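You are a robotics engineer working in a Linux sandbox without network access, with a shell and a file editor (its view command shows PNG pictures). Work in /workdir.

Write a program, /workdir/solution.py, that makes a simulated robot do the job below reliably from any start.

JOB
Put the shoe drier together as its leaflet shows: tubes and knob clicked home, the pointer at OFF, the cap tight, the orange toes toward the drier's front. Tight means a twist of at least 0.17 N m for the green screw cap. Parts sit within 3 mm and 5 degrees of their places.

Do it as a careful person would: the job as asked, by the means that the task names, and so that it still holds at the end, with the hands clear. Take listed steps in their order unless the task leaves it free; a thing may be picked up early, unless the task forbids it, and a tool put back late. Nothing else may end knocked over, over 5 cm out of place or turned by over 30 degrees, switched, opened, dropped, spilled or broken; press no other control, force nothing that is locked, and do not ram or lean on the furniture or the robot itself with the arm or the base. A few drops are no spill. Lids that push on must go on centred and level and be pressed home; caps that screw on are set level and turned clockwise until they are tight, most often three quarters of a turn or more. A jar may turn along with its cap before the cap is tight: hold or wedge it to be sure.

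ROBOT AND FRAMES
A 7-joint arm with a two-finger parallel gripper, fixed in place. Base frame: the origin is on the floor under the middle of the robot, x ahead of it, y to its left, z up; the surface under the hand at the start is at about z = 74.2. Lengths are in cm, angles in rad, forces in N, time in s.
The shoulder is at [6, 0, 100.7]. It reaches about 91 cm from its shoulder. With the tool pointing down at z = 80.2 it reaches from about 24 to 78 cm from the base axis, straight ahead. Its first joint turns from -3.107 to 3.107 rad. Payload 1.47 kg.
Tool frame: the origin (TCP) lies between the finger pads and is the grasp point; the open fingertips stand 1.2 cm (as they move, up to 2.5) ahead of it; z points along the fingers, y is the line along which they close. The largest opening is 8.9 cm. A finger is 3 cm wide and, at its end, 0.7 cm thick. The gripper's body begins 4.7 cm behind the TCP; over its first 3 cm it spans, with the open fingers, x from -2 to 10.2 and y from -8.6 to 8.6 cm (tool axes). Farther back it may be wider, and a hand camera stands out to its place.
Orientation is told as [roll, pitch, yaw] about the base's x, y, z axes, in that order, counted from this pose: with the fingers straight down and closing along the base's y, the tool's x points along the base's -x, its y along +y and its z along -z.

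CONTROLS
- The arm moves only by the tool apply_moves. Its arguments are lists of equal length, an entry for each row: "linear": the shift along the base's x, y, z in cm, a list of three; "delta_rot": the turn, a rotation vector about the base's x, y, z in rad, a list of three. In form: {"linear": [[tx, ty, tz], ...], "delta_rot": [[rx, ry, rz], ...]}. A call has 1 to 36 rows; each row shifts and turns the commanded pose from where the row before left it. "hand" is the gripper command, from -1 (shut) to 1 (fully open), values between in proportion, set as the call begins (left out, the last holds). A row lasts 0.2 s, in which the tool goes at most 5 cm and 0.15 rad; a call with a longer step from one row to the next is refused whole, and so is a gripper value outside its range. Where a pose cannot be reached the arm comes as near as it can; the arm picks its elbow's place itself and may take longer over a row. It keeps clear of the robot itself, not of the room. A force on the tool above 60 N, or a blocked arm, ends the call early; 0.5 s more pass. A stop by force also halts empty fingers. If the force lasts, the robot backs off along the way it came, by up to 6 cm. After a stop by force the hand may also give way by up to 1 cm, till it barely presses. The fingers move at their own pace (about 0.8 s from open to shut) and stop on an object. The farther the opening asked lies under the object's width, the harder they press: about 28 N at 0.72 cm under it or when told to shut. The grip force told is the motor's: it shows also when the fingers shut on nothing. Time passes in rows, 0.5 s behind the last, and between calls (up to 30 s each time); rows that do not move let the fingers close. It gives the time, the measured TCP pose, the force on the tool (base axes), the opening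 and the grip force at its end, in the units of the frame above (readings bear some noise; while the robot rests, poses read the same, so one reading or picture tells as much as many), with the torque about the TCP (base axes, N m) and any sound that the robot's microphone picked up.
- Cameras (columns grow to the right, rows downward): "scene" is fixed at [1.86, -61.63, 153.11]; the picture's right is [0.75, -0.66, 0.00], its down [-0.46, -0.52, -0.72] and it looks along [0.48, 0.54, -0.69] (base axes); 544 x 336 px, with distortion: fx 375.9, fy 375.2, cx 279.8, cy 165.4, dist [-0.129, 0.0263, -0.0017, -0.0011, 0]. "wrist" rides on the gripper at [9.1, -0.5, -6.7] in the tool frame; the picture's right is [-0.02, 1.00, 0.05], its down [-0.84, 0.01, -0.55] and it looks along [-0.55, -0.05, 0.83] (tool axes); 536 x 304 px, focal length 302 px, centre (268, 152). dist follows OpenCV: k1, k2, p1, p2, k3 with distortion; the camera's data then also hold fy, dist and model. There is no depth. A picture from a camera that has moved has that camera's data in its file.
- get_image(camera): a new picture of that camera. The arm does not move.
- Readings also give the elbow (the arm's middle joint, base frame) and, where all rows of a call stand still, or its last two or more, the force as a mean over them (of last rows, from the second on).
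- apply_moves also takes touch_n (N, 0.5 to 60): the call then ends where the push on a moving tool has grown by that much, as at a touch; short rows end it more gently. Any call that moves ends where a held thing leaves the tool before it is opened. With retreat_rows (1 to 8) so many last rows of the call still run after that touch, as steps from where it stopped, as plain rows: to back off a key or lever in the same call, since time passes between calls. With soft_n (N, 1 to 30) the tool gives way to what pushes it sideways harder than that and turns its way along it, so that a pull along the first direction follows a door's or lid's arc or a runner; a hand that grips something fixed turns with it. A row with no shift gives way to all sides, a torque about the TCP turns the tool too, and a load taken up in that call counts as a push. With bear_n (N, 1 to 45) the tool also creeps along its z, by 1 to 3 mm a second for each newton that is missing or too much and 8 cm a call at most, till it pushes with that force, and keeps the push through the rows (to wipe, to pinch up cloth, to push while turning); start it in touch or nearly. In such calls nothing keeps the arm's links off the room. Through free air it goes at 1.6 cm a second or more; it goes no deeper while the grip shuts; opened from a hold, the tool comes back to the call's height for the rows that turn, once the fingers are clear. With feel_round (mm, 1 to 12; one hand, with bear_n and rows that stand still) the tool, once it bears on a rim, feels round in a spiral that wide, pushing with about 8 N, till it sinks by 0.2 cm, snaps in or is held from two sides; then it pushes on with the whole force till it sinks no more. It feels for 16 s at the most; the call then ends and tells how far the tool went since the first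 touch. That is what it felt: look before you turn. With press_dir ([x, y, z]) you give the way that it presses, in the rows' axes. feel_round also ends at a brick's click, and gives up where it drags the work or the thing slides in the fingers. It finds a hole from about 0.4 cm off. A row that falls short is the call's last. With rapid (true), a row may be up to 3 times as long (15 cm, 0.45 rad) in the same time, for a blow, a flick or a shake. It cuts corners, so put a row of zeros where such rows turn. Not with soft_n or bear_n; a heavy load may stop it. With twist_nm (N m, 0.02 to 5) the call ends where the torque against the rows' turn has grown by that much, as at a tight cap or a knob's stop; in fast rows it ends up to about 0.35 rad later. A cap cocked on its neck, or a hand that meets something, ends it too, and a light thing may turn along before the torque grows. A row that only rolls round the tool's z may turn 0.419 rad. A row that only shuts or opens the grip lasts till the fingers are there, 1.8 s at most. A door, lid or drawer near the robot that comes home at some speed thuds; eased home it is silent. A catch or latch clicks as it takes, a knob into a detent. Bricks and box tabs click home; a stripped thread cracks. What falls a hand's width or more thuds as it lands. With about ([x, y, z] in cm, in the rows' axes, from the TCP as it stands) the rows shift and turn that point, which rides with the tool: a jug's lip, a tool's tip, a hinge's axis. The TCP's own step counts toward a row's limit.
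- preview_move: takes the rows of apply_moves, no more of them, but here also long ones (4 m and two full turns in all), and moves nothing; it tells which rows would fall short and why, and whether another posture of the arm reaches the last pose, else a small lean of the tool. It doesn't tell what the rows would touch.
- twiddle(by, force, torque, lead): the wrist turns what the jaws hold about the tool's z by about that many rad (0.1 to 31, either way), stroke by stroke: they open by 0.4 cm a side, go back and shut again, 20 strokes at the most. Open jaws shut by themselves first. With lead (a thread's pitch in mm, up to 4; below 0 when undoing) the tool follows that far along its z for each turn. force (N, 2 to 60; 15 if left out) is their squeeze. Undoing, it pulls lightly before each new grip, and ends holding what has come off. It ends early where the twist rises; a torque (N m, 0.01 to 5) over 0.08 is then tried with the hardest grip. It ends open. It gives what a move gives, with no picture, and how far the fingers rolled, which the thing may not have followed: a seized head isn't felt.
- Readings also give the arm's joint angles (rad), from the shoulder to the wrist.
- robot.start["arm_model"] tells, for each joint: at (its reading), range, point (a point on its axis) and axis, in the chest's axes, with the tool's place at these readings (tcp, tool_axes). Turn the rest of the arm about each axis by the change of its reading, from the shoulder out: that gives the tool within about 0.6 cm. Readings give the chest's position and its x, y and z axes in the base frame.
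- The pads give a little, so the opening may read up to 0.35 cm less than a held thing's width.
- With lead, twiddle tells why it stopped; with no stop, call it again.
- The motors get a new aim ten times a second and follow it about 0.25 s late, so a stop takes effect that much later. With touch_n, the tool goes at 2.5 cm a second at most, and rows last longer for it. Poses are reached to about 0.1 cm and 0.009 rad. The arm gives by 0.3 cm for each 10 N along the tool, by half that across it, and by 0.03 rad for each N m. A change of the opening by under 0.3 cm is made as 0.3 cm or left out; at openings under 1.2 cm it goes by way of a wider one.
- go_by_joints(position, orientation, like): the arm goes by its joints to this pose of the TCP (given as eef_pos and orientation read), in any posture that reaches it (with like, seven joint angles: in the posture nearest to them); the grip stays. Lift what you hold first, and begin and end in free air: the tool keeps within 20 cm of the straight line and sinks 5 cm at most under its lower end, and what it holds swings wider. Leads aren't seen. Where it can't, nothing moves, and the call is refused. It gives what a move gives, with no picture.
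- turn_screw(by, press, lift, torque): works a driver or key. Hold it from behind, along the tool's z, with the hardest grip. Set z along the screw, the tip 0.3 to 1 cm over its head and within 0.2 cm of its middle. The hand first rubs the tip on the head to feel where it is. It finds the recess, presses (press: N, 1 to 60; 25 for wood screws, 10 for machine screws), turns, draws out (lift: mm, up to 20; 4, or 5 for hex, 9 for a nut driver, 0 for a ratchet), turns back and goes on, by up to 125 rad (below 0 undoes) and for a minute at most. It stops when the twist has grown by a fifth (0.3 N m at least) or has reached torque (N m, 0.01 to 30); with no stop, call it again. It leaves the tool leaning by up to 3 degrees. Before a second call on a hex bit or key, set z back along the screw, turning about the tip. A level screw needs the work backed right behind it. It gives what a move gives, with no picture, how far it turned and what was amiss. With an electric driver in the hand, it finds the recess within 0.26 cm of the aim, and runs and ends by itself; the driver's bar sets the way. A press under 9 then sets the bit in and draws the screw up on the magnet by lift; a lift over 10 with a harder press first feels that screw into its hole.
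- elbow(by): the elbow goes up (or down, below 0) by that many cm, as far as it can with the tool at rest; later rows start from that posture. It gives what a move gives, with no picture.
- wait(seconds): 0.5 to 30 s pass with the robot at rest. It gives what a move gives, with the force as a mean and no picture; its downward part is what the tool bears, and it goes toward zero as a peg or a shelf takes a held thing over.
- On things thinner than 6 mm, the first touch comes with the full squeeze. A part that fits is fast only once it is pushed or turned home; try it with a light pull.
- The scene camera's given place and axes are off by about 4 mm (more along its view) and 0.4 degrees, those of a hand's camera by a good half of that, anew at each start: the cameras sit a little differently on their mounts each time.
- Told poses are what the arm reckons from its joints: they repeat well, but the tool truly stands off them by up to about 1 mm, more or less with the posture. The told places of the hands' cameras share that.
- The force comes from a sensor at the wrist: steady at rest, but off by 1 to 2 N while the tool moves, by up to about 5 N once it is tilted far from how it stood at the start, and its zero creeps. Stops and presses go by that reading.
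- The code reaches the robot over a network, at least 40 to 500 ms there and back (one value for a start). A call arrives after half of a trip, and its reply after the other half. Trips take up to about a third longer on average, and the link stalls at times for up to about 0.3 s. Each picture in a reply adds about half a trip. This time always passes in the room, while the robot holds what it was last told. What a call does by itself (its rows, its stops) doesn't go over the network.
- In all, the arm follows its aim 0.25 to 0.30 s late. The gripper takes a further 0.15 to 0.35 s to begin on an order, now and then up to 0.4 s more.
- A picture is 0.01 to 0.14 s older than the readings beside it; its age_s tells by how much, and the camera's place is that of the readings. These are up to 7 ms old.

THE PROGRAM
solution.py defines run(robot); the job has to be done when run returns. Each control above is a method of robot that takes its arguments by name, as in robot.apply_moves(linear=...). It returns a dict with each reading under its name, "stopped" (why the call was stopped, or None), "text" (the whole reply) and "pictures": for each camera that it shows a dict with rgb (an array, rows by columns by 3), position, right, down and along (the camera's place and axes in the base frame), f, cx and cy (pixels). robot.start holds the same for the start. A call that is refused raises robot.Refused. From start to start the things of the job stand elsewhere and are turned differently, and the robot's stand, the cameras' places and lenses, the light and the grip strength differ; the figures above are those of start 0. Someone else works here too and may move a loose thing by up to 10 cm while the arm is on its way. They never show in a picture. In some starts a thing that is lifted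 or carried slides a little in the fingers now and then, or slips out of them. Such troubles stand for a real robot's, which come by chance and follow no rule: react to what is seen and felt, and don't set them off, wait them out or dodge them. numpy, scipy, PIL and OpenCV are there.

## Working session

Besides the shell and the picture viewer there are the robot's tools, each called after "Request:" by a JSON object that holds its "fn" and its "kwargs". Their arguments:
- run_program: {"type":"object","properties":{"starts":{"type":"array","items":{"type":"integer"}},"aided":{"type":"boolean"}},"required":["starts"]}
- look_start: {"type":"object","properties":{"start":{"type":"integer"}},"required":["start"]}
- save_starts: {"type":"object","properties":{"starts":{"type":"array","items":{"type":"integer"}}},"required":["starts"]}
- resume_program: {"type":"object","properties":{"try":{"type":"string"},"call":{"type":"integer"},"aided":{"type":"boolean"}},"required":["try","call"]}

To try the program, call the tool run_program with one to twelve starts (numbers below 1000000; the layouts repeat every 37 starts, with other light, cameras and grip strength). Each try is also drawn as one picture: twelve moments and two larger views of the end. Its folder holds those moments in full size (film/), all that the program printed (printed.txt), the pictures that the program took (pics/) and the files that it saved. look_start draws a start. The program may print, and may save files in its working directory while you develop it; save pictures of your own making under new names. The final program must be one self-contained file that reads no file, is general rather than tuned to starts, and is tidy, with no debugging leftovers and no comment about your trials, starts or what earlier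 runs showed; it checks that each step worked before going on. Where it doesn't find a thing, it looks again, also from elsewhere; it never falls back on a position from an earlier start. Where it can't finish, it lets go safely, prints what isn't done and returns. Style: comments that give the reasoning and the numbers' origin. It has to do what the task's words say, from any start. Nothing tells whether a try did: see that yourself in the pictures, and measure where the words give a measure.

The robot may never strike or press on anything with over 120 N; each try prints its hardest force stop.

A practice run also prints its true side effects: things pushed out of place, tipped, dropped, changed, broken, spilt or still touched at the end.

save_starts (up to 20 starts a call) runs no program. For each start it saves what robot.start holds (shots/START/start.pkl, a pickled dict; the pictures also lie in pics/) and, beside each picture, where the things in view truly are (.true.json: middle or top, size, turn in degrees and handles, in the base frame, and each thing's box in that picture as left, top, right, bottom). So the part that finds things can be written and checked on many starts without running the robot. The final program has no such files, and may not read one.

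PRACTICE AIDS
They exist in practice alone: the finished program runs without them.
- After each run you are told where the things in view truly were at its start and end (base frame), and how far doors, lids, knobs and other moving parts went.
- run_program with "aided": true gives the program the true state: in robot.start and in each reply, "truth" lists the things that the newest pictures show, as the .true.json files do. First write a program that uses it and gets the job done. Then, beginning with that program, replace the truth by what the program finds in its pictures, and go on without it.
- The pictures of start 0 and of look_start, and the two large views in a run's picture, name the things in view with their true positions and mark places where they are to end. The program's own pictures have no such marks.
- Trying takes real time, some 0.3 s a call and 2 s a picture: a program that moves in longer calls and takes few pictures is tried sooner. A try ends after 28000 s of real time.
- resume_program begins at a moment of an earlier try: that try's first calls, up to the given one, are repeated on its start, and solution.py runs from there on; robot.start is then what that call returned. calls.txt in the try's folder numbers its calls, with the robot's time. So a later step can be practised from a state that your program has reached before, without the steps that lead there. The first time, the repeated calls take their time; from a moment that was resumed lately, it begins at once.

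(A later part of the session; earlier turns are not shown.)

Request:
{"fn": "run_program", "kwargs": {"starts": [181,182,183,184,185,186,187,188,189,190,191,192]}}

```text
start 181: the program ran to its end; ended at 757 s after 488 calls; force stops 0; side effects: none; picture: runs/033_start181/film.png
truly, at the start (base frame, cm): shoe drier base middle [52.4, -10.4, 76.4], turned -43.0 degrees; orange shoe nozzle middle [73.2, 22.4, 77.1], turned -175.0 degrees; blue glove nozzle middle [32.3, -2.3, 76.8], turned -114.0 degrees; orange shoe nozzle middle [60.4, -28.0, 77.1], turned -117.0 degrees; blue glove nozzle middle [67.0, -39.2, 76.8], turned -16.0 degrees; air filter middle [32.5, -31.4, 76.7], turned 95.0 degrees; cedar scent block middle [67.3, 21.5, 74.8], turned -19.0 degrees; long air tube middle [49.7, -39.3, 80.4], turned 95.0 degrees; short air tube middle [48.9, -30.0, 78.0], turned -85.0 degrees; long air tube middle [57.9, 18.1, 80.4], turned -82.0 degrees; short air tube middle [56.4, 27.3, 78.0], turned 98.0 degrees; green screw cap middle [41.6, 16.7, 76.3], turned -62.0 degrees; black timer knob middle [35.7, -40.0, 75.8], turned 117.0 degrees; shoe drier leaflet middle [78.0, -9.3, 86.4], turned -99.0 degrees; packing insert middle [40.8, -35.4, 74.1], turned -85.0 degrees
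truly, at the end (base frame, cm): shoe drier base middle [52.4, -10.4, 76.4], turned -43.0 degrees; orange shoe nozzle middle [58.0, -12.1, 91.9], turned -44.0 degrees; blue glove nozzle middle [44.3, -6.5, 87.1], turned -44.0 degrees; orange shoe nozzle middle [50.4, -5.0, 91.9], turned -44.0 degrees; blue glove nozzle middle [56.7, -18.3, 87.1], turned -44.0 degrees; air filter middle [55.0, -7.7, 77.8], turned 137.0 degrees; long air tube middle [51.2, -4.1, 83.0], turned 137.0 degrees; short air tube middle [44.3, -6.5, 80.7], turned -43.0 degrees; long air tube middle [58.8, -11.3, 83.0], turned -43.0 degrees; short air tube middle [56.7, -18.3, 80.7], turned -44.0 degrees; green screw cap middle [48.4, -10.7, 80.0], turned 150.0 degrees; black timer knob middle [52.3, -14.4, 79.6], turned -44.0 degrees; shoe drier leaflet middle [78.0, -9.3, 86.4], turned -99.0 degrees
truly, parts that move: card box left lid wing turns from 90 (shut) to 0 (open) degrees: 0 at the start, 0 to 0 on the way, 0 at the end; card box left back ear turns from 90 (shut) to 0 (open) degrees: 0 at the start, 0 to 0 on the way, 0 at the end; card box lid flap turns from 90 (shut) to 0 (open) degrees: 0 at the start, 0 to 0 on the way, 0 at the end; card box lid turns from 90 (shut) to 0 (open) degrees: 0 at the start, 0 to 0 on the way, 0 at the end
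knob: it is no longer where it was seen
The shoe drier is put together.

start 182: the program ran to its end; ended at 720 s after 431 calls; force stops 0; side effects: none; picture: runs/033_start182/film.png
truly, at the start (base frame, cm): shoe drier base middle [42.1, 43.6, 76.8], turned -59.0 degrees; orange shoe nozzle middle [29.3, 36.0, 77.4], turned -105.0 degrees; blue glove nozzle middle [58.2, 45.7, 77.2], turned -148.0 degrees; orange shoe nozzle middle [36.6, 30.8, 77.4], turned 120.0 degrees; blue glove nozzle middle [69.1, 15.3, 77.2], turned -78.0 degrees; air filter middle [47.1, 22.0, 77.1], turned 132.0 degrees; cedar scent block middle [9.8, 40.8, 75.1], turned 176.0 degrees; long air tube middle [66.3, 26.2, 80.9], turned 131.0 degrees; short air tube middle [27.6, 63.1, 78.5], turned 138.0 degrees; long air tube middle [59.9, 33.5, 80.9], turned 132.0 degrees; short air tube middle [20.4, 69.6, 78.5], turned 139.0 degrees; green screw cap middle [18.3, 50.6, 76.6], turned -138.0 degrees; black timer knob middle [52.1, 15.6, 76.1], turned 89.0 degrees; laundry detergent middle [73.2, -6.4, 87.6], turned 147.0 degrees; packing insert middle [56.5, 23.9, 74.3], turned -48.0 degrees
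truly, at the end (base frame, cm): shoe drier base middle [42.1, 43.5, 76.8], turned -59.0 degrees; orange shoe nozzle middle [41.5, 49.6, 93.0], turned -59.0 degrees; blue glove nozzle middle [44.2, 34.4, 87.9], turned 122.0 degrees; orange shoe nozzle middle [47.2, 40.3, 93.0], turned -58.0 degrees; blue glove nozzle middle [34.9, 49.7, 87.9], turned -59.0 degrees; air filter middle [45.4, 45.6, 78.2], turned 121.0 degrees; long air tube middle [48.2, 40.9, 83.6], turned 121.0 degrees; short air tube middle [34.9, 49.6, 81.2], turned 121.0 degrees; long air tube middle [42.5, 50.2, 83.6], turned -59.0 degrees; short air tube middle [44.2, 34.4, 81.2], turned -59.0 degrees; green screw cap middle [37.9, 44.3, 80.5], turned -42.0 degrees; black timer knob middle [40.9, 39.5, 80.0], turned -59.0 degrees
truly, parts that move: card box left lid wing turns from 90 (shut) to 0 (open) degrees: 0 at the start, 0 to 0 on the way, 0 at the end; card box lid turns from 90 (shut) to 0 (open) degrees: 0 at the start, 0 to 0 on the way, 0 at the end; card box left back ear turns from 90 (shut) to 0 (open) degrees: 0 at the start, 0 to 0 on the way, 0 at the end; card box lid flap turns from 90 (shut) to 0 (open) degrees: 0 at the start, 0 to 0 on the way, 0 at the end
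The shoe drier is put together.

start 183: the program ran to its end; ended at 761 s after 445 calls; force stops 0; side effects: none; picture: runs/033_start183/film.png
truly, at the start (base frame, cm): shoe drier base middle [56.4, 4.3, 77.4], turned 51.0 degrees; orange shoe nozzle middle [45.8, 50.1, 78.0], turned -42.0 degrees; blue glove nozzle middle [64.7, 29.5, 77.8], turned 103.0 degrees; orange shoe nozzle middle [76.3, -22.1, 78.0], turned -153.0 degrees; blue glove nozzle middle [31.9, -4.4, 77.8], turned 58.0 degrees; air filter middle [43.5, -18.9, 77.6], turned 95.0 degrees; cedar scent block middle [61.4, 44.5, 75.5], turned 130.0 degrees; long air tube middle [55.0, 26.3, 81.7], turned -74.0 degrees; short air tube middle [52.2, 36.3, 79.1], turned -74.0 degrees; long air tube middle [61.7, -17.3, 81.7], turned 95.0 degrees; short air tube middle [62.6, -27.6, 79.1], turned 95.0 degrees; green screw cap middle [39.0, 20.9, 77.2], turned 148.0 degrees; black timer knob middle [45.2, -31.0, 76.7], turned 43.0 degrees; packing insert middle [44.5, 28.7, 74.7], turned -74.0 degrees; packing insert middle [52.7, -23.3, 74.7], turned -85.0 degrees; shoe drier leaflet middle [84.1, 8.8, 86.9], turned -78.0 degrees
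truly, at the end (base frame, cm): shoe drier base middle [56.3, 4.3, 77.4], turned 51.0 degrees; orange shoe nozzle middle [50.4, 1.5, 94.6], turned 51.0 degrees; blue glove nozzle middle [52.8, -5.1, 89.2], turned 51.0 degrees; orange shoe nozzle middle [57.7, 10.5, 94.6], turned 51.0 degrees; blue glove nozzle middle [64.7, 9.7, 89.2], turned 52.0 degrees; air filter middle [53.1, 6.8, 78.9], turned 51.0 degrees; long air tube middle [49.5, 2.3, 84.6], turned -129.0 degrees; short air tube middle [64.7, 9.7, 82.0], turned -129.0 degrees; long air tube middle [56.7, 11.3, 84.6], turned 51.0 degrees; short air tube middle [52.8, -5.1, 82.0], turned 51.0 degrees; green screw cap middle [57.0, -0.1, 81.3], turned -139.0 degrees; black timer knob middle [60.8, 4.5, 80.8], turned 52.0 degrees
truly, parts that move: card box lid flap turns from 90 (shut) to 0 (open) degrees: 0 at the start, 0 to 0 on the way, 0 at the end; card box left lid wing turns from 90 (shut) to 0 (open) degrees: 0 at the start, 0 to 0 on the way, 0 at the end; card box left back ear turns from 90 (shut) to 0 (open) degrees: 0 at the start, 0 to 0 on the way, 0 at the end; card box lid turns from 90 (shut) to 0 (open) degrees: 0 at the start, 0 to 0 on the way, 0 at the end
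The shoe drier is put together.

start 184: the program ran to its end; ended at 737 s after 456 calls; force stops 0; side effects: none; picture: runs/033_start184/film.png
truly, at the start (base frame, cm): shoe drier base middle [47.5, 3.0, 77.4], turned 38.0 degrees; orange shoe nozzle middle [43.1, 36.4, 79.0], turned -98.0 degrees; blue glove nozzle middle [45.1, 47.1, 77.8], turned -60.0 degrees; orange shoe nozzle middle [30.1, -36.5, 78.1], turned 24.0 degrees; blue glove nozzle middle [70.4, -24.5, 77.8], turned -35.0 degrees; air filter middle [41.7, -19.6, 77.7], turned 94.0 degrees; cedar scent block middle [66.0, 29.2, 75.5], turned 161.0 degrees; long air tube middle [53.6, 34.9, 81.9], turned 82.0 degrees; short air tube middle [60.6, -18.2, 79.2], turned -85.0 degrees; long air tube middle [52.1, 24.2, 81.9], turned -99.0 degrees; short air tube middle [61.4, -28.9, 79.2], turned 94.0 degrees; green screw cap middle [33.4, 24.7, 77.2], turned 30.0 degrees; black timer knob middle [41.0, -31.0, 76.7], turned -26.0 degrees; packing insert middle [43.1, 31.0, 74.6], turned -98.0 degrees; packing insert middle [51.2, -24.3, 74.6], turned -86.0 degrees
truly, at the end (base frame, cm): shoe drier base middle [47.5, 3.0, 77.4], turned 38.0 degrees; orange shoe nozzle middle [50.5, 9.0, 95.3], turned 38.0 degrees; blue glove nozzle middle [41.7, -5.6, 89.7], turned -142.0 degrees; orange shoe nozzle middle [41.0, 1.7, 95.3], turned 38.0 degrees; blue glove nozzle middle [57.3, 6.5, 89.7], turned 38.0 degrees; air filter middle [44.9, 6.4, 79.0], turned -142.0 degrees; long air tube middle [40.1, 2.7, 85.0], turned 38.0 degrees; short air tube middle [57.3, 6.5, 82.3], turned 38.0 degrees; long air tube middle [49.6, 10.1, 85.0], turned -142.0 degrees; green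 screw cap middle [47.2, -1.6, 81.5], turned 169.0 degrees; black timer knob middle [52.1, 2.2, 81.0], turned 39.0 degrees
truly, parts that move: card box lid flap turns from 90 (shut) to 0 (open) degrees: 0 at the start, 0 to 0 on the way, 0 at the end; card box left lid wing turns from 90 (shut) to 0 (open) degrees: 0 at the start, 0 to 0 on the way, 0 at the end; card box left back ear turns from 90 (shut) to 0 (open) degrees: 0 at the start, 0 to 0 on the way, 0 at the end; card box lid turns from 90 (shut) to 0 (open) degrees: 0 at the start, 0 to 0 on the way, 0 at the end
The shoe drier is put together.

start 185: the program ran to its end; ended at 817 s after 449 calls; force stops 0; side effects: none; picture: runs/033_start185/film.png
truly, at the start (base frame, cm): shoe drier base middle [54.1, -11.5, 77.6], turned -120.0 degrees; orange shoe nozzle middle [67.6, 23.7, 78.2], turned -74.0 degrees; blue glove nozzle middle [36.2, -1.4, 78.0], turned 69.0 degrees; orange shoe nozzle middle [34.7, -8.2, 78.2], turned 165.0 degrees; blue glove nozzle middle [40.7, -38.6, 78.7], turned 68.0 degrees; air filter middle [36.3, -26.8, 77.8], turned 67.0 degrees; cedar scent block middle [46.5, 38.2, 75.9], turned -48.0 degrees; long air tube middle [55.5, 24.6, 81.5], turned 103.0 degrees; long air tube middle [57.7, 15.5, 81.5], turned 101.0 degrees; short air tube middle [48.2, -41.6, 79.2], turned 68.0 degrees; green screw cap middle [40.4, 13.7, 77.4], turned 37.0 degrees; black timer knob middle [32.5, -33.0, 76.9], turned -30.0 degrees; packing insert middle [48.2, 18.1, 75.2], turned -77.0 degrees
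truly, at the end (base frame, cm): shoe drier base middle [54.1, -11.4, 77.6], turned -120.0 degrees; orange shoe nozzle middle [53.7, -17.2, 93.1], turned -120.0 degrees; blue glove nozzle middle [47.4, -17.4, 88.2], turned -120.0 degrees; orange shoe nozzle middle [58.9, -8.1, 93.1], turned -120.0 degrees; blue glove nozzle middle [55.9, -2.6, 88.2], turned -120.0 degrees; air filter middle [57.3, -13.2, 78.9], turned 60.0 degrees; long air tube middle [54.7, -17.8, 84.1], turned 60.0 degrees; short air tube middle [47.3, -17.4, 81.8], turned 60.0 degrees; long air tube middle [59.9, -8.7, 84.1], turned 60.0 degrees; short air tube middle [55.9, -2.5, 81.8], turned -119.0 degrees; green screw cap middle [52.8, -7.5, 81.2], turned -69.0 degrees; black timer knob middle [50.1, -12.2, 80.7], turned -119.0 degrees
truly, parts that move: card box lid flap turns from 90 (shut) to 0 (open) degrees: 0 at the start, 0 to 0 on the way, 0 at the end; card box left lid wing turns from 90 (shut) to 0 (open) degrees: 0 at the start, 0 to 0 on the way, 0 at the end; card box left back ear turns from 90 (shut) to 0 (open) degrees: 0 at the start, 0 to 0 on the way, 0 at the end
The shoe drier is put together.

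start 186: the program ran to its end; ended at 1144 s after 562 calls; force stops 0; side effects: none; picture: runs/033_start186/film.png
truly, at the start (base frame, cm): shoe drier base middle [60.6, 12.7, 77.1], turned -95.0 degrees; orange shoe nozzle middle [49.1, 47.9, 78.7], turned -81.0 degrees; blue glove nozzle middle [46.2, 10.2, 77.5], turned 118.0 degrees; orange shoe nozzle middle [55.8, -7.9, 78.7], turned -95.0 degrees; blue glove nozzle middle [38.6, 7.2, 77.5], turned 69.0 degrees; air filter middle [47.6, -7.3, 77.4], turned 85.0 degrees; cedar scent block middle [49.5, 57.4, 75.2], turned 156.0 degrees; long air tube middle [61.3, 39.1, 81.6], turned 99.0 degrees; short air tube middle [66.3, -8.8, 78.9], turned -96.0 degrees; long air tube middle [65.5, -19.4, 81.6], turned 85.0 degrees; short air tube middle [59.6, 49.6, 78.9], turned -80.0 degrees; green screw cap middle [43.6, 37.2, 76.9], turned -1.0 degrees; black timer knob middle [48.1, -15.6, 76.4], turned -96.0 degrees; packing insert middle [56.2, -13.3, 74.4], turned -95.0 degrees
truly, at the end (base frame, cm): shoe drier base middle [60.5, 12.7, 77.1], turned -95.0 degrees; orange shoe nozzle middle [62.9, 6.5, 94.8], turned -94.0 degrees; blue glove nozzle middle [56.4, 3.3, 89.3], turned 85.0 degrees; orange shoe nozzle middle [63.9, 18.4, 94.8], turned -95.0 degrees; blue glove nozzle middle [58.2, 22.7, 89.3], turned 85.0 degrees; air filter middle [64.8, 12.4, 78.7], turned 85.0 degrees; long air tube middle [64.2, 6.4, 84.6], turned -95.0 degrees; short air tube middle [58.2, 22.7, 81.9], turned -95.0 degrees; long air tube middle [65.3, 18.3, 84.6], turned 85.0 degrees; short air tube middle [56.5, 3.3, 81.9], turned -95.0 degrees; green screw cap middle [57.4, 16.1,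 81.2], turned -179.0 degrees; black timer knob middle [56.9, 10.0, 80.7], turned -94.0 degrees
truly, parts that move: card box left lid wing turns from 90 (shut) to 0 (open) degrees: 0 at the start, 0 to 0 on the way, 0 at the end; card box left back ear turns from 90 (shut) to 0 (open) degrees: 0 at the start, 0 to 0 on the way, 0 at the end; card box lid turns from 90 (shut) to 0 (open) degrees: 0 at the start, 0 to 0 on the way, 0 at the end; card box lid flap turns from 90 (shut) to 0 (open) degrees: 0 at the start, 0 to 0 on the way, 0 at the end
The shoe drier is put together.

start 187: the program ran to its end; ended at 703 s after 456 calls; force stops 0; side effects: none; picture: runs/033_start187/film.png
truly, at the start (base frame, cm): shoe drier base middle [43.3, 39.4, 78.3], turned -82.0 degrees; orange shoe nozzle middle [13.5, 68.2, 79.0], turned 39.0 degrees; blue glove nozzle middle [32.7, 26.1, 78.7], turned 104.0 degrees; orange shoe nozzle middle [23.6, 31.7, 79.0], turned -26.0 degrees; blue glove nozzle middle [39.6, 0.3, 78.7], turned -70.0 degrees; air filter middle [48.0, 11.8, 78.6], turned 142.0 degrees; cedar scent block middle [7.7, 44.2, 76.7], turned 57.0 degrees; long air tube middle [30.9, 56.2, 82.4], turned -56.0 degrees; short air tube middle [25.6, 64.1, 80.0], turned -56.0 degrees; long air tube middle [65.8, 19.4, 82.4], turned -35.0 degrees; short air tube middle [58.2, 25.2, 80.0], turned -38.0 degrees; green screw cap middle [14.9, 45.2, 78.2], turned 7.0 degrees; black timer knob middle [54.6, 7.2, 77.7], turned -58.0 degrees; packing insert middle [21.0, 55.2, 75.9], turned -56.0 degrees; packing insert middle [56.7, 15.3, 75.9], turned -38.0 degrees; shoe drier leaflet middle [64.3, 61.3, 88.2], turned -55.0 degrees
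truly, at the end (base frame, cm): shoe drier base middle [43.2, 39.3, 78.3], turned -81.0 degrees; orange shoe nozzle middle [46.6, 34.5, 94.2], turned -81.0 degrees; blue glove nozzle middle [41.7, 30.3, 89.2], turned 99.0 degrees; orange shoe nozzle middle [45.0, 45.0, 94.2], turned -82.0 degrees; blue glove nozzle middle [39.0, 47.6, 89.2], turned 98.0 degrees; air filter middle [46.9, 39.9, 79.7], turned 99.0 degrees; long air tube middle [46.1, 45.2, 85.0], turned -82.0 degrees; short air tube middle [39.0, 47.5, 82.7], turned -81.0 degrees; long air tube middle [47.7, 34.6, 85.0], turned -81.0 degrees; short air tube middle [41.7, 30.3, 82.7], turned 99.0 degrees; green screw cap middle [39.7, 41.6, 82.0], turned -177.0 degrees; black timer knob middle [40.6, 36.1, 81.5], turned -79.0 degrees; packing insert middle [21.0, 55.2, 75.9], turned -56.0 degrees
truly, parts that move: card box lid flap turns from 90 (shut) to 0 (open) degrees: 0 at the start, 0 to 0 on the way, 0 at the end; card box left lid wing turns from 90 (shut) to 0 (open) degrees: 0 at the start, 0 to 0 on the way, 0 at the end; card box left back ear turns from 90 (shut) to 0 (open) degrees: 0 at the start, 0 to 0 on the way, 0 at the end
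The shoe drier is put together.

start 188: the program ran to its end; ended at 1340 s after 904 calls; force stops 0; side effects: none; picture: runs/033_start188/film.png
truly, at the start (base frame, cm): shoe drier base middle [48.7, -0.8, 76.9], turned -104.0 degrees; orange shoe nozzle middle [50.6, 47.4, 77.6], turned -146.0 degrees; blue glove nozzle middle [49.8, 22.7, 78.2], turned 90.0 degrees; orange shoe nozzle middle [33.6, -1.1, 77.6], turned 162.0 degrees; blue glove nozzle middle [42.3, -34.5, 78.2], turned 67.0 degrees; air filter middle [37.6, -20.9, 77.2], turned 67.0 degrees; cedar scent block middle [30.2, 25.8, 75.0], turned 91.0 degrees; long air tube middle [59.2, 33.3, 81.4], turned 90.0 degrees; short air tube middle [50.8, -38.1, 78.7], turned -113.0 degrees; long air tube middle [59.1, 22.7, 81.4], turned -91.0 degrees; short air tube middle [55.0, -28.3, 78.7], turned 67.0 degrees; green screw cap middle [37.8, 21.8, 76.7], turned -105.0 degrees; black timer knob middle [34.3, -29.6, 76.2], turned -161.0 degrees; packing insert middle [49.3, 28.1, 74.1], turned -90.0 degrees; shoe drier leaflet middle [80.4, 2.6, 86.3], turned -87.0 degrees
truly, at the end (base frame, cm): shoe drier base middle [48.7, -0.8, 76.9], turned -104.0 degrees; orange shoe nozzle middle [53.1, 4.3, 94.7], turned -104.0 degrees; blue glove nozzle middle [43.2, -9.5, 89.1], turned -105.0 degrees; orange shoe nozzle middle [50.1, -7.3, 94.7], turned -104.0 degrees; blue glove nozzle middle [48.0, 9.6, 89.1], turned -104.0 degrees; air filter middle [52.9, -1.8, 78.5], turned 75.0 degrees; long air tube middle [51.4, -7.6, 84.4], turned -105.0 degrees; short air tube middle [43.2, -9.5, 81.7], turned 76.0 degrees; long air tube middle [54.4, 4.0, 84.4], turned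 -105.0 degrees; short air tube middle [48.1, 9.6, 81.7], turned 76.0 degrees; green screw cap middle [46.2, 3.1, 81.0], turned -40.0 degrees; black timer knob middle [44.7, -2.9, 80.5], turned -104.0 degrees
truly, parts that move: card box lid flap turns from 90 (shut) to 0 (open) degrees: 0 at the start, 0 to 0 on the way, 0 at the end; card box left lid wing turns from 90 (shut) to 0 (open) degrees: 0 at the start, 0 to 0 on the way, 0 at the end; card box lid turns from 90 (shut) to 0 (open) degrees: 0 at the start, 0 to 0 on the way, 0 at the end; card box left back ear turns from 90 (shut) to 0 (open) degrees: 0 at the start, 0 to 0 on the way, 0 at the end
short tube: it does not go into its seat
The shoe drier is put together.

start 189: the program ran to its end; ended at 822 s after 448 calls; force stops 0; side effects: none; picture: runs/033_start189/film.png
truly, at the start (base frame, cm): shoe drier base middle [58.3, 0.2, 76.9], turned 83.0 degrees; orange shoe nozzle middle [53.9, 44.6, 77.6], turned -83.0 degrees; blue glove nozzle middle [36.3, 5.1, 77.3], turned -140.0 degrees; orange shoe nozzle middle [74.2, -27.9, 77.6], turned 94.0 degrees; blue glove nozzle middle [32.0, -26.5, 77.3], turned -103.0 degrees; air filter middle [42.3, -21.7, 77.2], turned 82.0 degrees; cedar scent block middle [30.2, 7.8, 75.0], turned -178.0 degrees; long air tube middle [56.4, 34.4, 81.4], turned 101.0 degrees; short air tube middle [58.5, 23.8, 78.7], turned 101.0 degrees; long air tube middle [59.7, -35.0, 81.4], turned 82.0 degrees; short air tube middle [61.2, -24.3, 78.7], turned 82.0 degrees; green screw cap middle [38.9, 21.2, 76.7], turned -137.0 degrees; black timer knob middle [39.8, -31.4, 76.2], turned 170.0 degrees; packing insert middle [47.8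, 27.2, 74.1], turned -79.0 degrees; packing insert middle [50.6, -28.3, 74.1], turned -98.0 degrees
truly, at the end (base frame, cm): shoe drier base middle [58.2, 0.2, 76.9], turned 82.0 degrees; orange shoe nozzle middle [54.5, -5.4, 94.9], turned 83.0 degrees; blue glove nozzle middle [60.1, -10.0, 89.2], turned 82.0 degrees; orange shoe nozzle middle [56.0, 6.6, 94.9], turned 83.0 degrees; blue glove nozzle middle [62.7, 9.6, 89.2], turned 82.0 degrees; air filter middle [53.9, 0.8, 78.5], turned 82.0 degrees; long air tube middle [53.1, -5.2, 84.5], turned 82.0 degrees; short air tube middle [60.1, -10.0, 81.8], turned 82.0 degrees; long air tube middle [54.7, 6.8, 84.5], turned 83.0 degrees; short air tube middle [62.7, 9.6, 81.8], turned 82.0 degrees; green screw cap middle [61.2, -3.3, 81.0], turned 105.0 degrees; black timer knob middle [62.0, 2.9, 80.5], turned 83.0 degrees; shoe drier leaflet middle [82.8, -0.6, 86.3], turned -92.0 degrees
truly, parts that move: card box left lid wing turns from 90 (shut) to 0 (open) degrees: 0 at the start, 0 to 0 on the way, 0 at the end; card box left back ear turns from 90 (shut) to 0 (open) degrees: 0 at the start, 0 to 0 on the way, 0 at the end; card box lid flap turns from 90 (shut) to 0 (open) degrees: 0 at the start, 0 to 0 on the way, 0 at the end
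The shoe drier is put together.

start 190: the program ran to its end; ended at 702 s after 459 calls; force stops 0; side effects: none; picture: runs/033_start190/film.png
truly, at the start (base frame, cm): shoe drier base middle [41.4, 45.3, 77.1], turned -36.0 degrees; orange shoe nozzle middle [5.8, 68.7, 77.7], turned 33.0 degrees; blue glove nozzle middle [34.0, 70.2, 77.5], turned -47.0 degrees; orange shoe nozzle middle [31.9, 35.1, 77.7], turned 117.0 degrees; blue glove nozzle middle [60.5, 40.8, 77.5], turned 154.0 degrees; air filter middle [43.1, 20.3, 77.3], turned 129.0 degrees; cedar scent block middle [22.4, 37.3, 75.4], turned 119.0 degrees; long air tube middle [62.1, 23.5, 81.1], turned 129.0 degrees; short air tube middle [23.4, 67.3, 78.7], turned -39.0 degrees; long air tube middle [56.1, 30.9, 81.1], turned 129.0 degrees; short air tube middle [30.7, 61.3, 78.7], turned -39.0 degrees; green screw cap middle [18.7, 48.3, 76.9], turned 0.0 degrees; black timer knob middle [48.3, 15.3, 76.4], turned -146.0 degrees; oven cleaner can middle [73.2, 6.8, 84.5], turned -1.0 degrees; packing insert middle [52.3, 21.7, 74.6], turned -51.0 degrees
truly, at the end (base frame, cm): shoe drier base middle [41.3, 45.2, 77.1], turned -35.0 degrees; orange shoe nozzle middle [38.4, 50.3, 92.9], turned -35.0 degrees; blue glove nozzle middle [46.7, 37.8, 87.9], turned -35.0 degrees; orange shoe nozzle middle [47.1, 44.3, 92.9], turned -35.0 degrees; blue glove nozzle middle [32.6, 47.8, 87.9], turned -35.0 degrees; air filter middle [43.4, 48.3, 78.5], turned 145.0 degrees; long air tube middle [47.8, 45.2, 83.7], turned 145.0 degrees; short air tube middle [46.8, 37.8, 81.4], turned 145.0 degrees; long air tube middle [39.1, 51.3, 83.7], turned 145.0 degrees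; short air tube middle [32.5, 47.8, 81.4], turned -35.0 degrees; green screw cap middle [37.3, 44.3, 80.7], turned 170.0 degrees; black timer knob middle [41.8, 41.1, 80.2], turned -35.0 degrees; packing insert middle [21.5, 57.6, 74.6], turned -39.0 degrees
truly, parts that move: card box left lid wing turns from 90 (shut) to 0 (open) degrees: 0 at the start, 0 to 0 on the way, 0 at the end; card box left back ear turns from 90 (shut) to 0 (open) degrees: 0 at the start, 0 to 0 on the way, 0 at the end; card box lid flap turns from 90 (shut) to 0 (open) degrees: 0 at the start, 0 to 0 on the way, 0 at the end
The shoe drier is put together.

start 191: the program ran to its end; ended at 2253 s after 1076 calls; force stops 0; side effects: none; picture: runs/033_start191/film.png
truly, at the start (base frame, cm): shoe drier base middle [50.5, 43.0, 78.3], turned -67.0 degrees; orange shoe nozzle middle [14.8, 71.4, 78.9], turned -41.0 degrees; blue glove nozzle middle [31.5, 38.0, 78.7], turned -7.0 degrees; orange shoe nozzle middle [40.3, 33.5, 78.9], turned -164.0 degrees; blue glove nozzle middle [72.0, 6.4, 78.7], turned 122.0 degrees; air filter middle [31.9, 58.5, 78.5], turned -50.0 degrees; cedar scent block middle [46.5, 65.1, 76.6], turned 122.0 degrees; long air tube middle [13.0, 55.0, 82.2], turned -51.0 degrees; short air tube middle [49.5, 11.0, 79.9], turned -46.0 degrees; long air tube middle [19.0, 47.7, 82.2], turned -50.0 degrees; short air tube middle [56.3, 4.5, 79.9], turned -43.0 degrees; green screw cap middle [63.6, 21.5, 78.1], turned -107.0 degrees; black timer knob middle [27.5, 64.0, 77.6], turned -57.0 degrees; packing insert middle [22.7, 56.9, 75.8], turned 130.0 degrees
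truly, at the end (base frame, cm): shoe drier base middle [50.5, 43.0, 78.3], turned -66.0 degrees; orange shoe nozzle middle [14.8, 71.4, 78.9], turned -41.0 degrees; blue glove nozzle middle [31.5, 38.0, 78.7], turned -7.0 degrees; orange shoe nozzle middle [40.3, 33.5, 78.9], turned -164.0 degrees; blue glove nozzle middle [72.0, 6.4, 78.7], turned 122.0 degrees; air filter middle [54.0, 44.5, 79.6], turned -66.0 degrees; long air tube middle [51.8, 49.3, 84.9], turned -66.0 degrees; short air tube middle [51.4, 33.8, 82.6], turned 114.0 degrees; long air tube middle [19.0, 47.7, 82.2], turned -50.0 degrees; short air tube middle [44.4, 49.8, 82.6], turned -66.0 degrees; green screw cap middle [46.6, 44.3, 81.9], turned 56.0 degrees; black timer knob middle [48.8, 39.2, 81.4], turned -66.0 degrees; packing insert middle [22.7, 56.9, 75.8], turned 130.0 degrees
truly, parts that move: card box lid flap turns from 90 (shut) to 0 (open) degrees: 0 at the start, 0 to 0 on the way, 0 at the end; card box left lid wing turns from 90 (shut) to 0 (open) degrees: 0 at the start, 0 to 0 on the way, 0 at the end; card box left back ear turns from 90 (shut) to 0 (open) degrees: 0 at the start, 0 to 0 on the way, 0 at the end
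short tube: it does not go into its seat
long tube: it is not to be seen
long tube: it is not to be seen
long tube: it is not to be seen
long tube: it is not to be seen
long tube: it is not to be seen
long tube: it is not to be seen
long tube: it is not to be seen
long tube: it is not to be seen
Not done: long tube, blue nozzle, blue nozzle, orange nozzle, orange nozzle

start 192: the program ran to its end; ended at 1303 s after 674 calls; force stops 0; side effects: none; picture: runs/033_start192/film.png
truly, at the start (base frame, cm): shoe drier base middle [52.5, -0.1, 77.6], turned -78.0 degrees; orange shoe nozzle middle [39.1, 16.9, 78.2], turned 112.0 degrees; blue glove nozzle middle [64.9, 11.0, 78.0], turned -71.0 degrees; orange shoe nozzle middle [71.1, -21.2, 78.2], turned 162.0 degrees; blue glove nozzle middle [32.6, 0.7, 78.0], turned -56.0 degrees; air filter middle [36.2, -21.7, 77.8], turned 101.0 degrees; cedar scent block middle [64.0, 19.6, 75.9], turned -158.0 degrees; long air tube middle [49.8, 41.2, 81.6], turned 96.0 degrees; short air tube middle [52.7, -18.5, 79.2], turned 100.0 degrees; long air tube middle [50.8, 31.7, 81.6], turned 97.0 degrees; short air tube middle [54.6, -27.8, 79.2], turned 101.0 degrees; green screw cap middle [31.8, 31.0, 77.4], turned 107.0 degrees; black timer knob middle [37.3, -30.0, 76.9], turned -80.0 degrees; packing insert middle [41.6, 35.5, 75.1], turned -84.0 degrees
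truly, at the end (base frame, cm): shoe drier base middle [52.5, -0.1, 77.6], turned -78.0 degrees; orange shoe nozzle middle [39.1, 16.9, 78.2], turned 112.0 degrees; blue glove nozzle middle [64.9, 11.0, 78.0], turned -71.0 degrees; orange shoe nozzle middle [71.1, -21.2, 78.2], turned 162.0 degrees; blue glove nozzle middle [32.6, 0.7, 78.0], turned -56.0 degrees; air filter middle [36.2, -21.7, 77.8], turned 101.0 degrees; cedar scent block middle [48.9, 2.0, 80.2], turned -178.0 degrees; long air tube middle [49.8, 41.2, 81.6], turned 96.0 degrees; short air tube middle [52.7, -18.5, 79.2], turned 100.0 degrees; long air tube middle [50.8, 31.7, 81.6], turned 97.0 degrees; short air tube middle [54.6, -27.8, 79.2], turned 101.0 degrees; green screw cap middle [31.8, 31.0, 77.4], turned 107.0 degrees; black timer knob middle [37.3, -30.0, 76.9], turned -80.0 degrees; air freshener can middle [45.6, 58.0, 84.9], turned -112.0 degrees; packing insert middle [41.6, 35.5, 75.1], turned -84.0 degrees
truly, parts that move: card box lid flap turns from 90 (shut) to 0 (open) degrees: 0 at the start, 0 to 0 on the way, 0 at the end; card box left lid wing turns from 90 (shut) to 0 (open) degrees: 0 at the start, 0 to 0 on the way, 0 at the end; card box left back ear turns from 90 (shut) to 0 (open) degrees: 0 at the start, 0 to 0 on the way, 0 at the end; card box lid turns from 90 (shut) to 0 (open) degrees: 0 at the start, 0 to 0 on the way, 0 at the end
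filter: from close by, it is not where it seemed to be
filter: from close by, it is not where it seemed to be
filter: from close by, it is not where it seemed to be
filter: it is not to be seen
filter: it is not to be seen
filter: it is not to be seen
filter: from close by, it is not where it seemed to be
filter: it is not to be seen
Not done: filter, knob, cap, short tube, short tube, long tube, long tube, blue nozzle, blue nozzle, orange nozzle, orange nozzle
```

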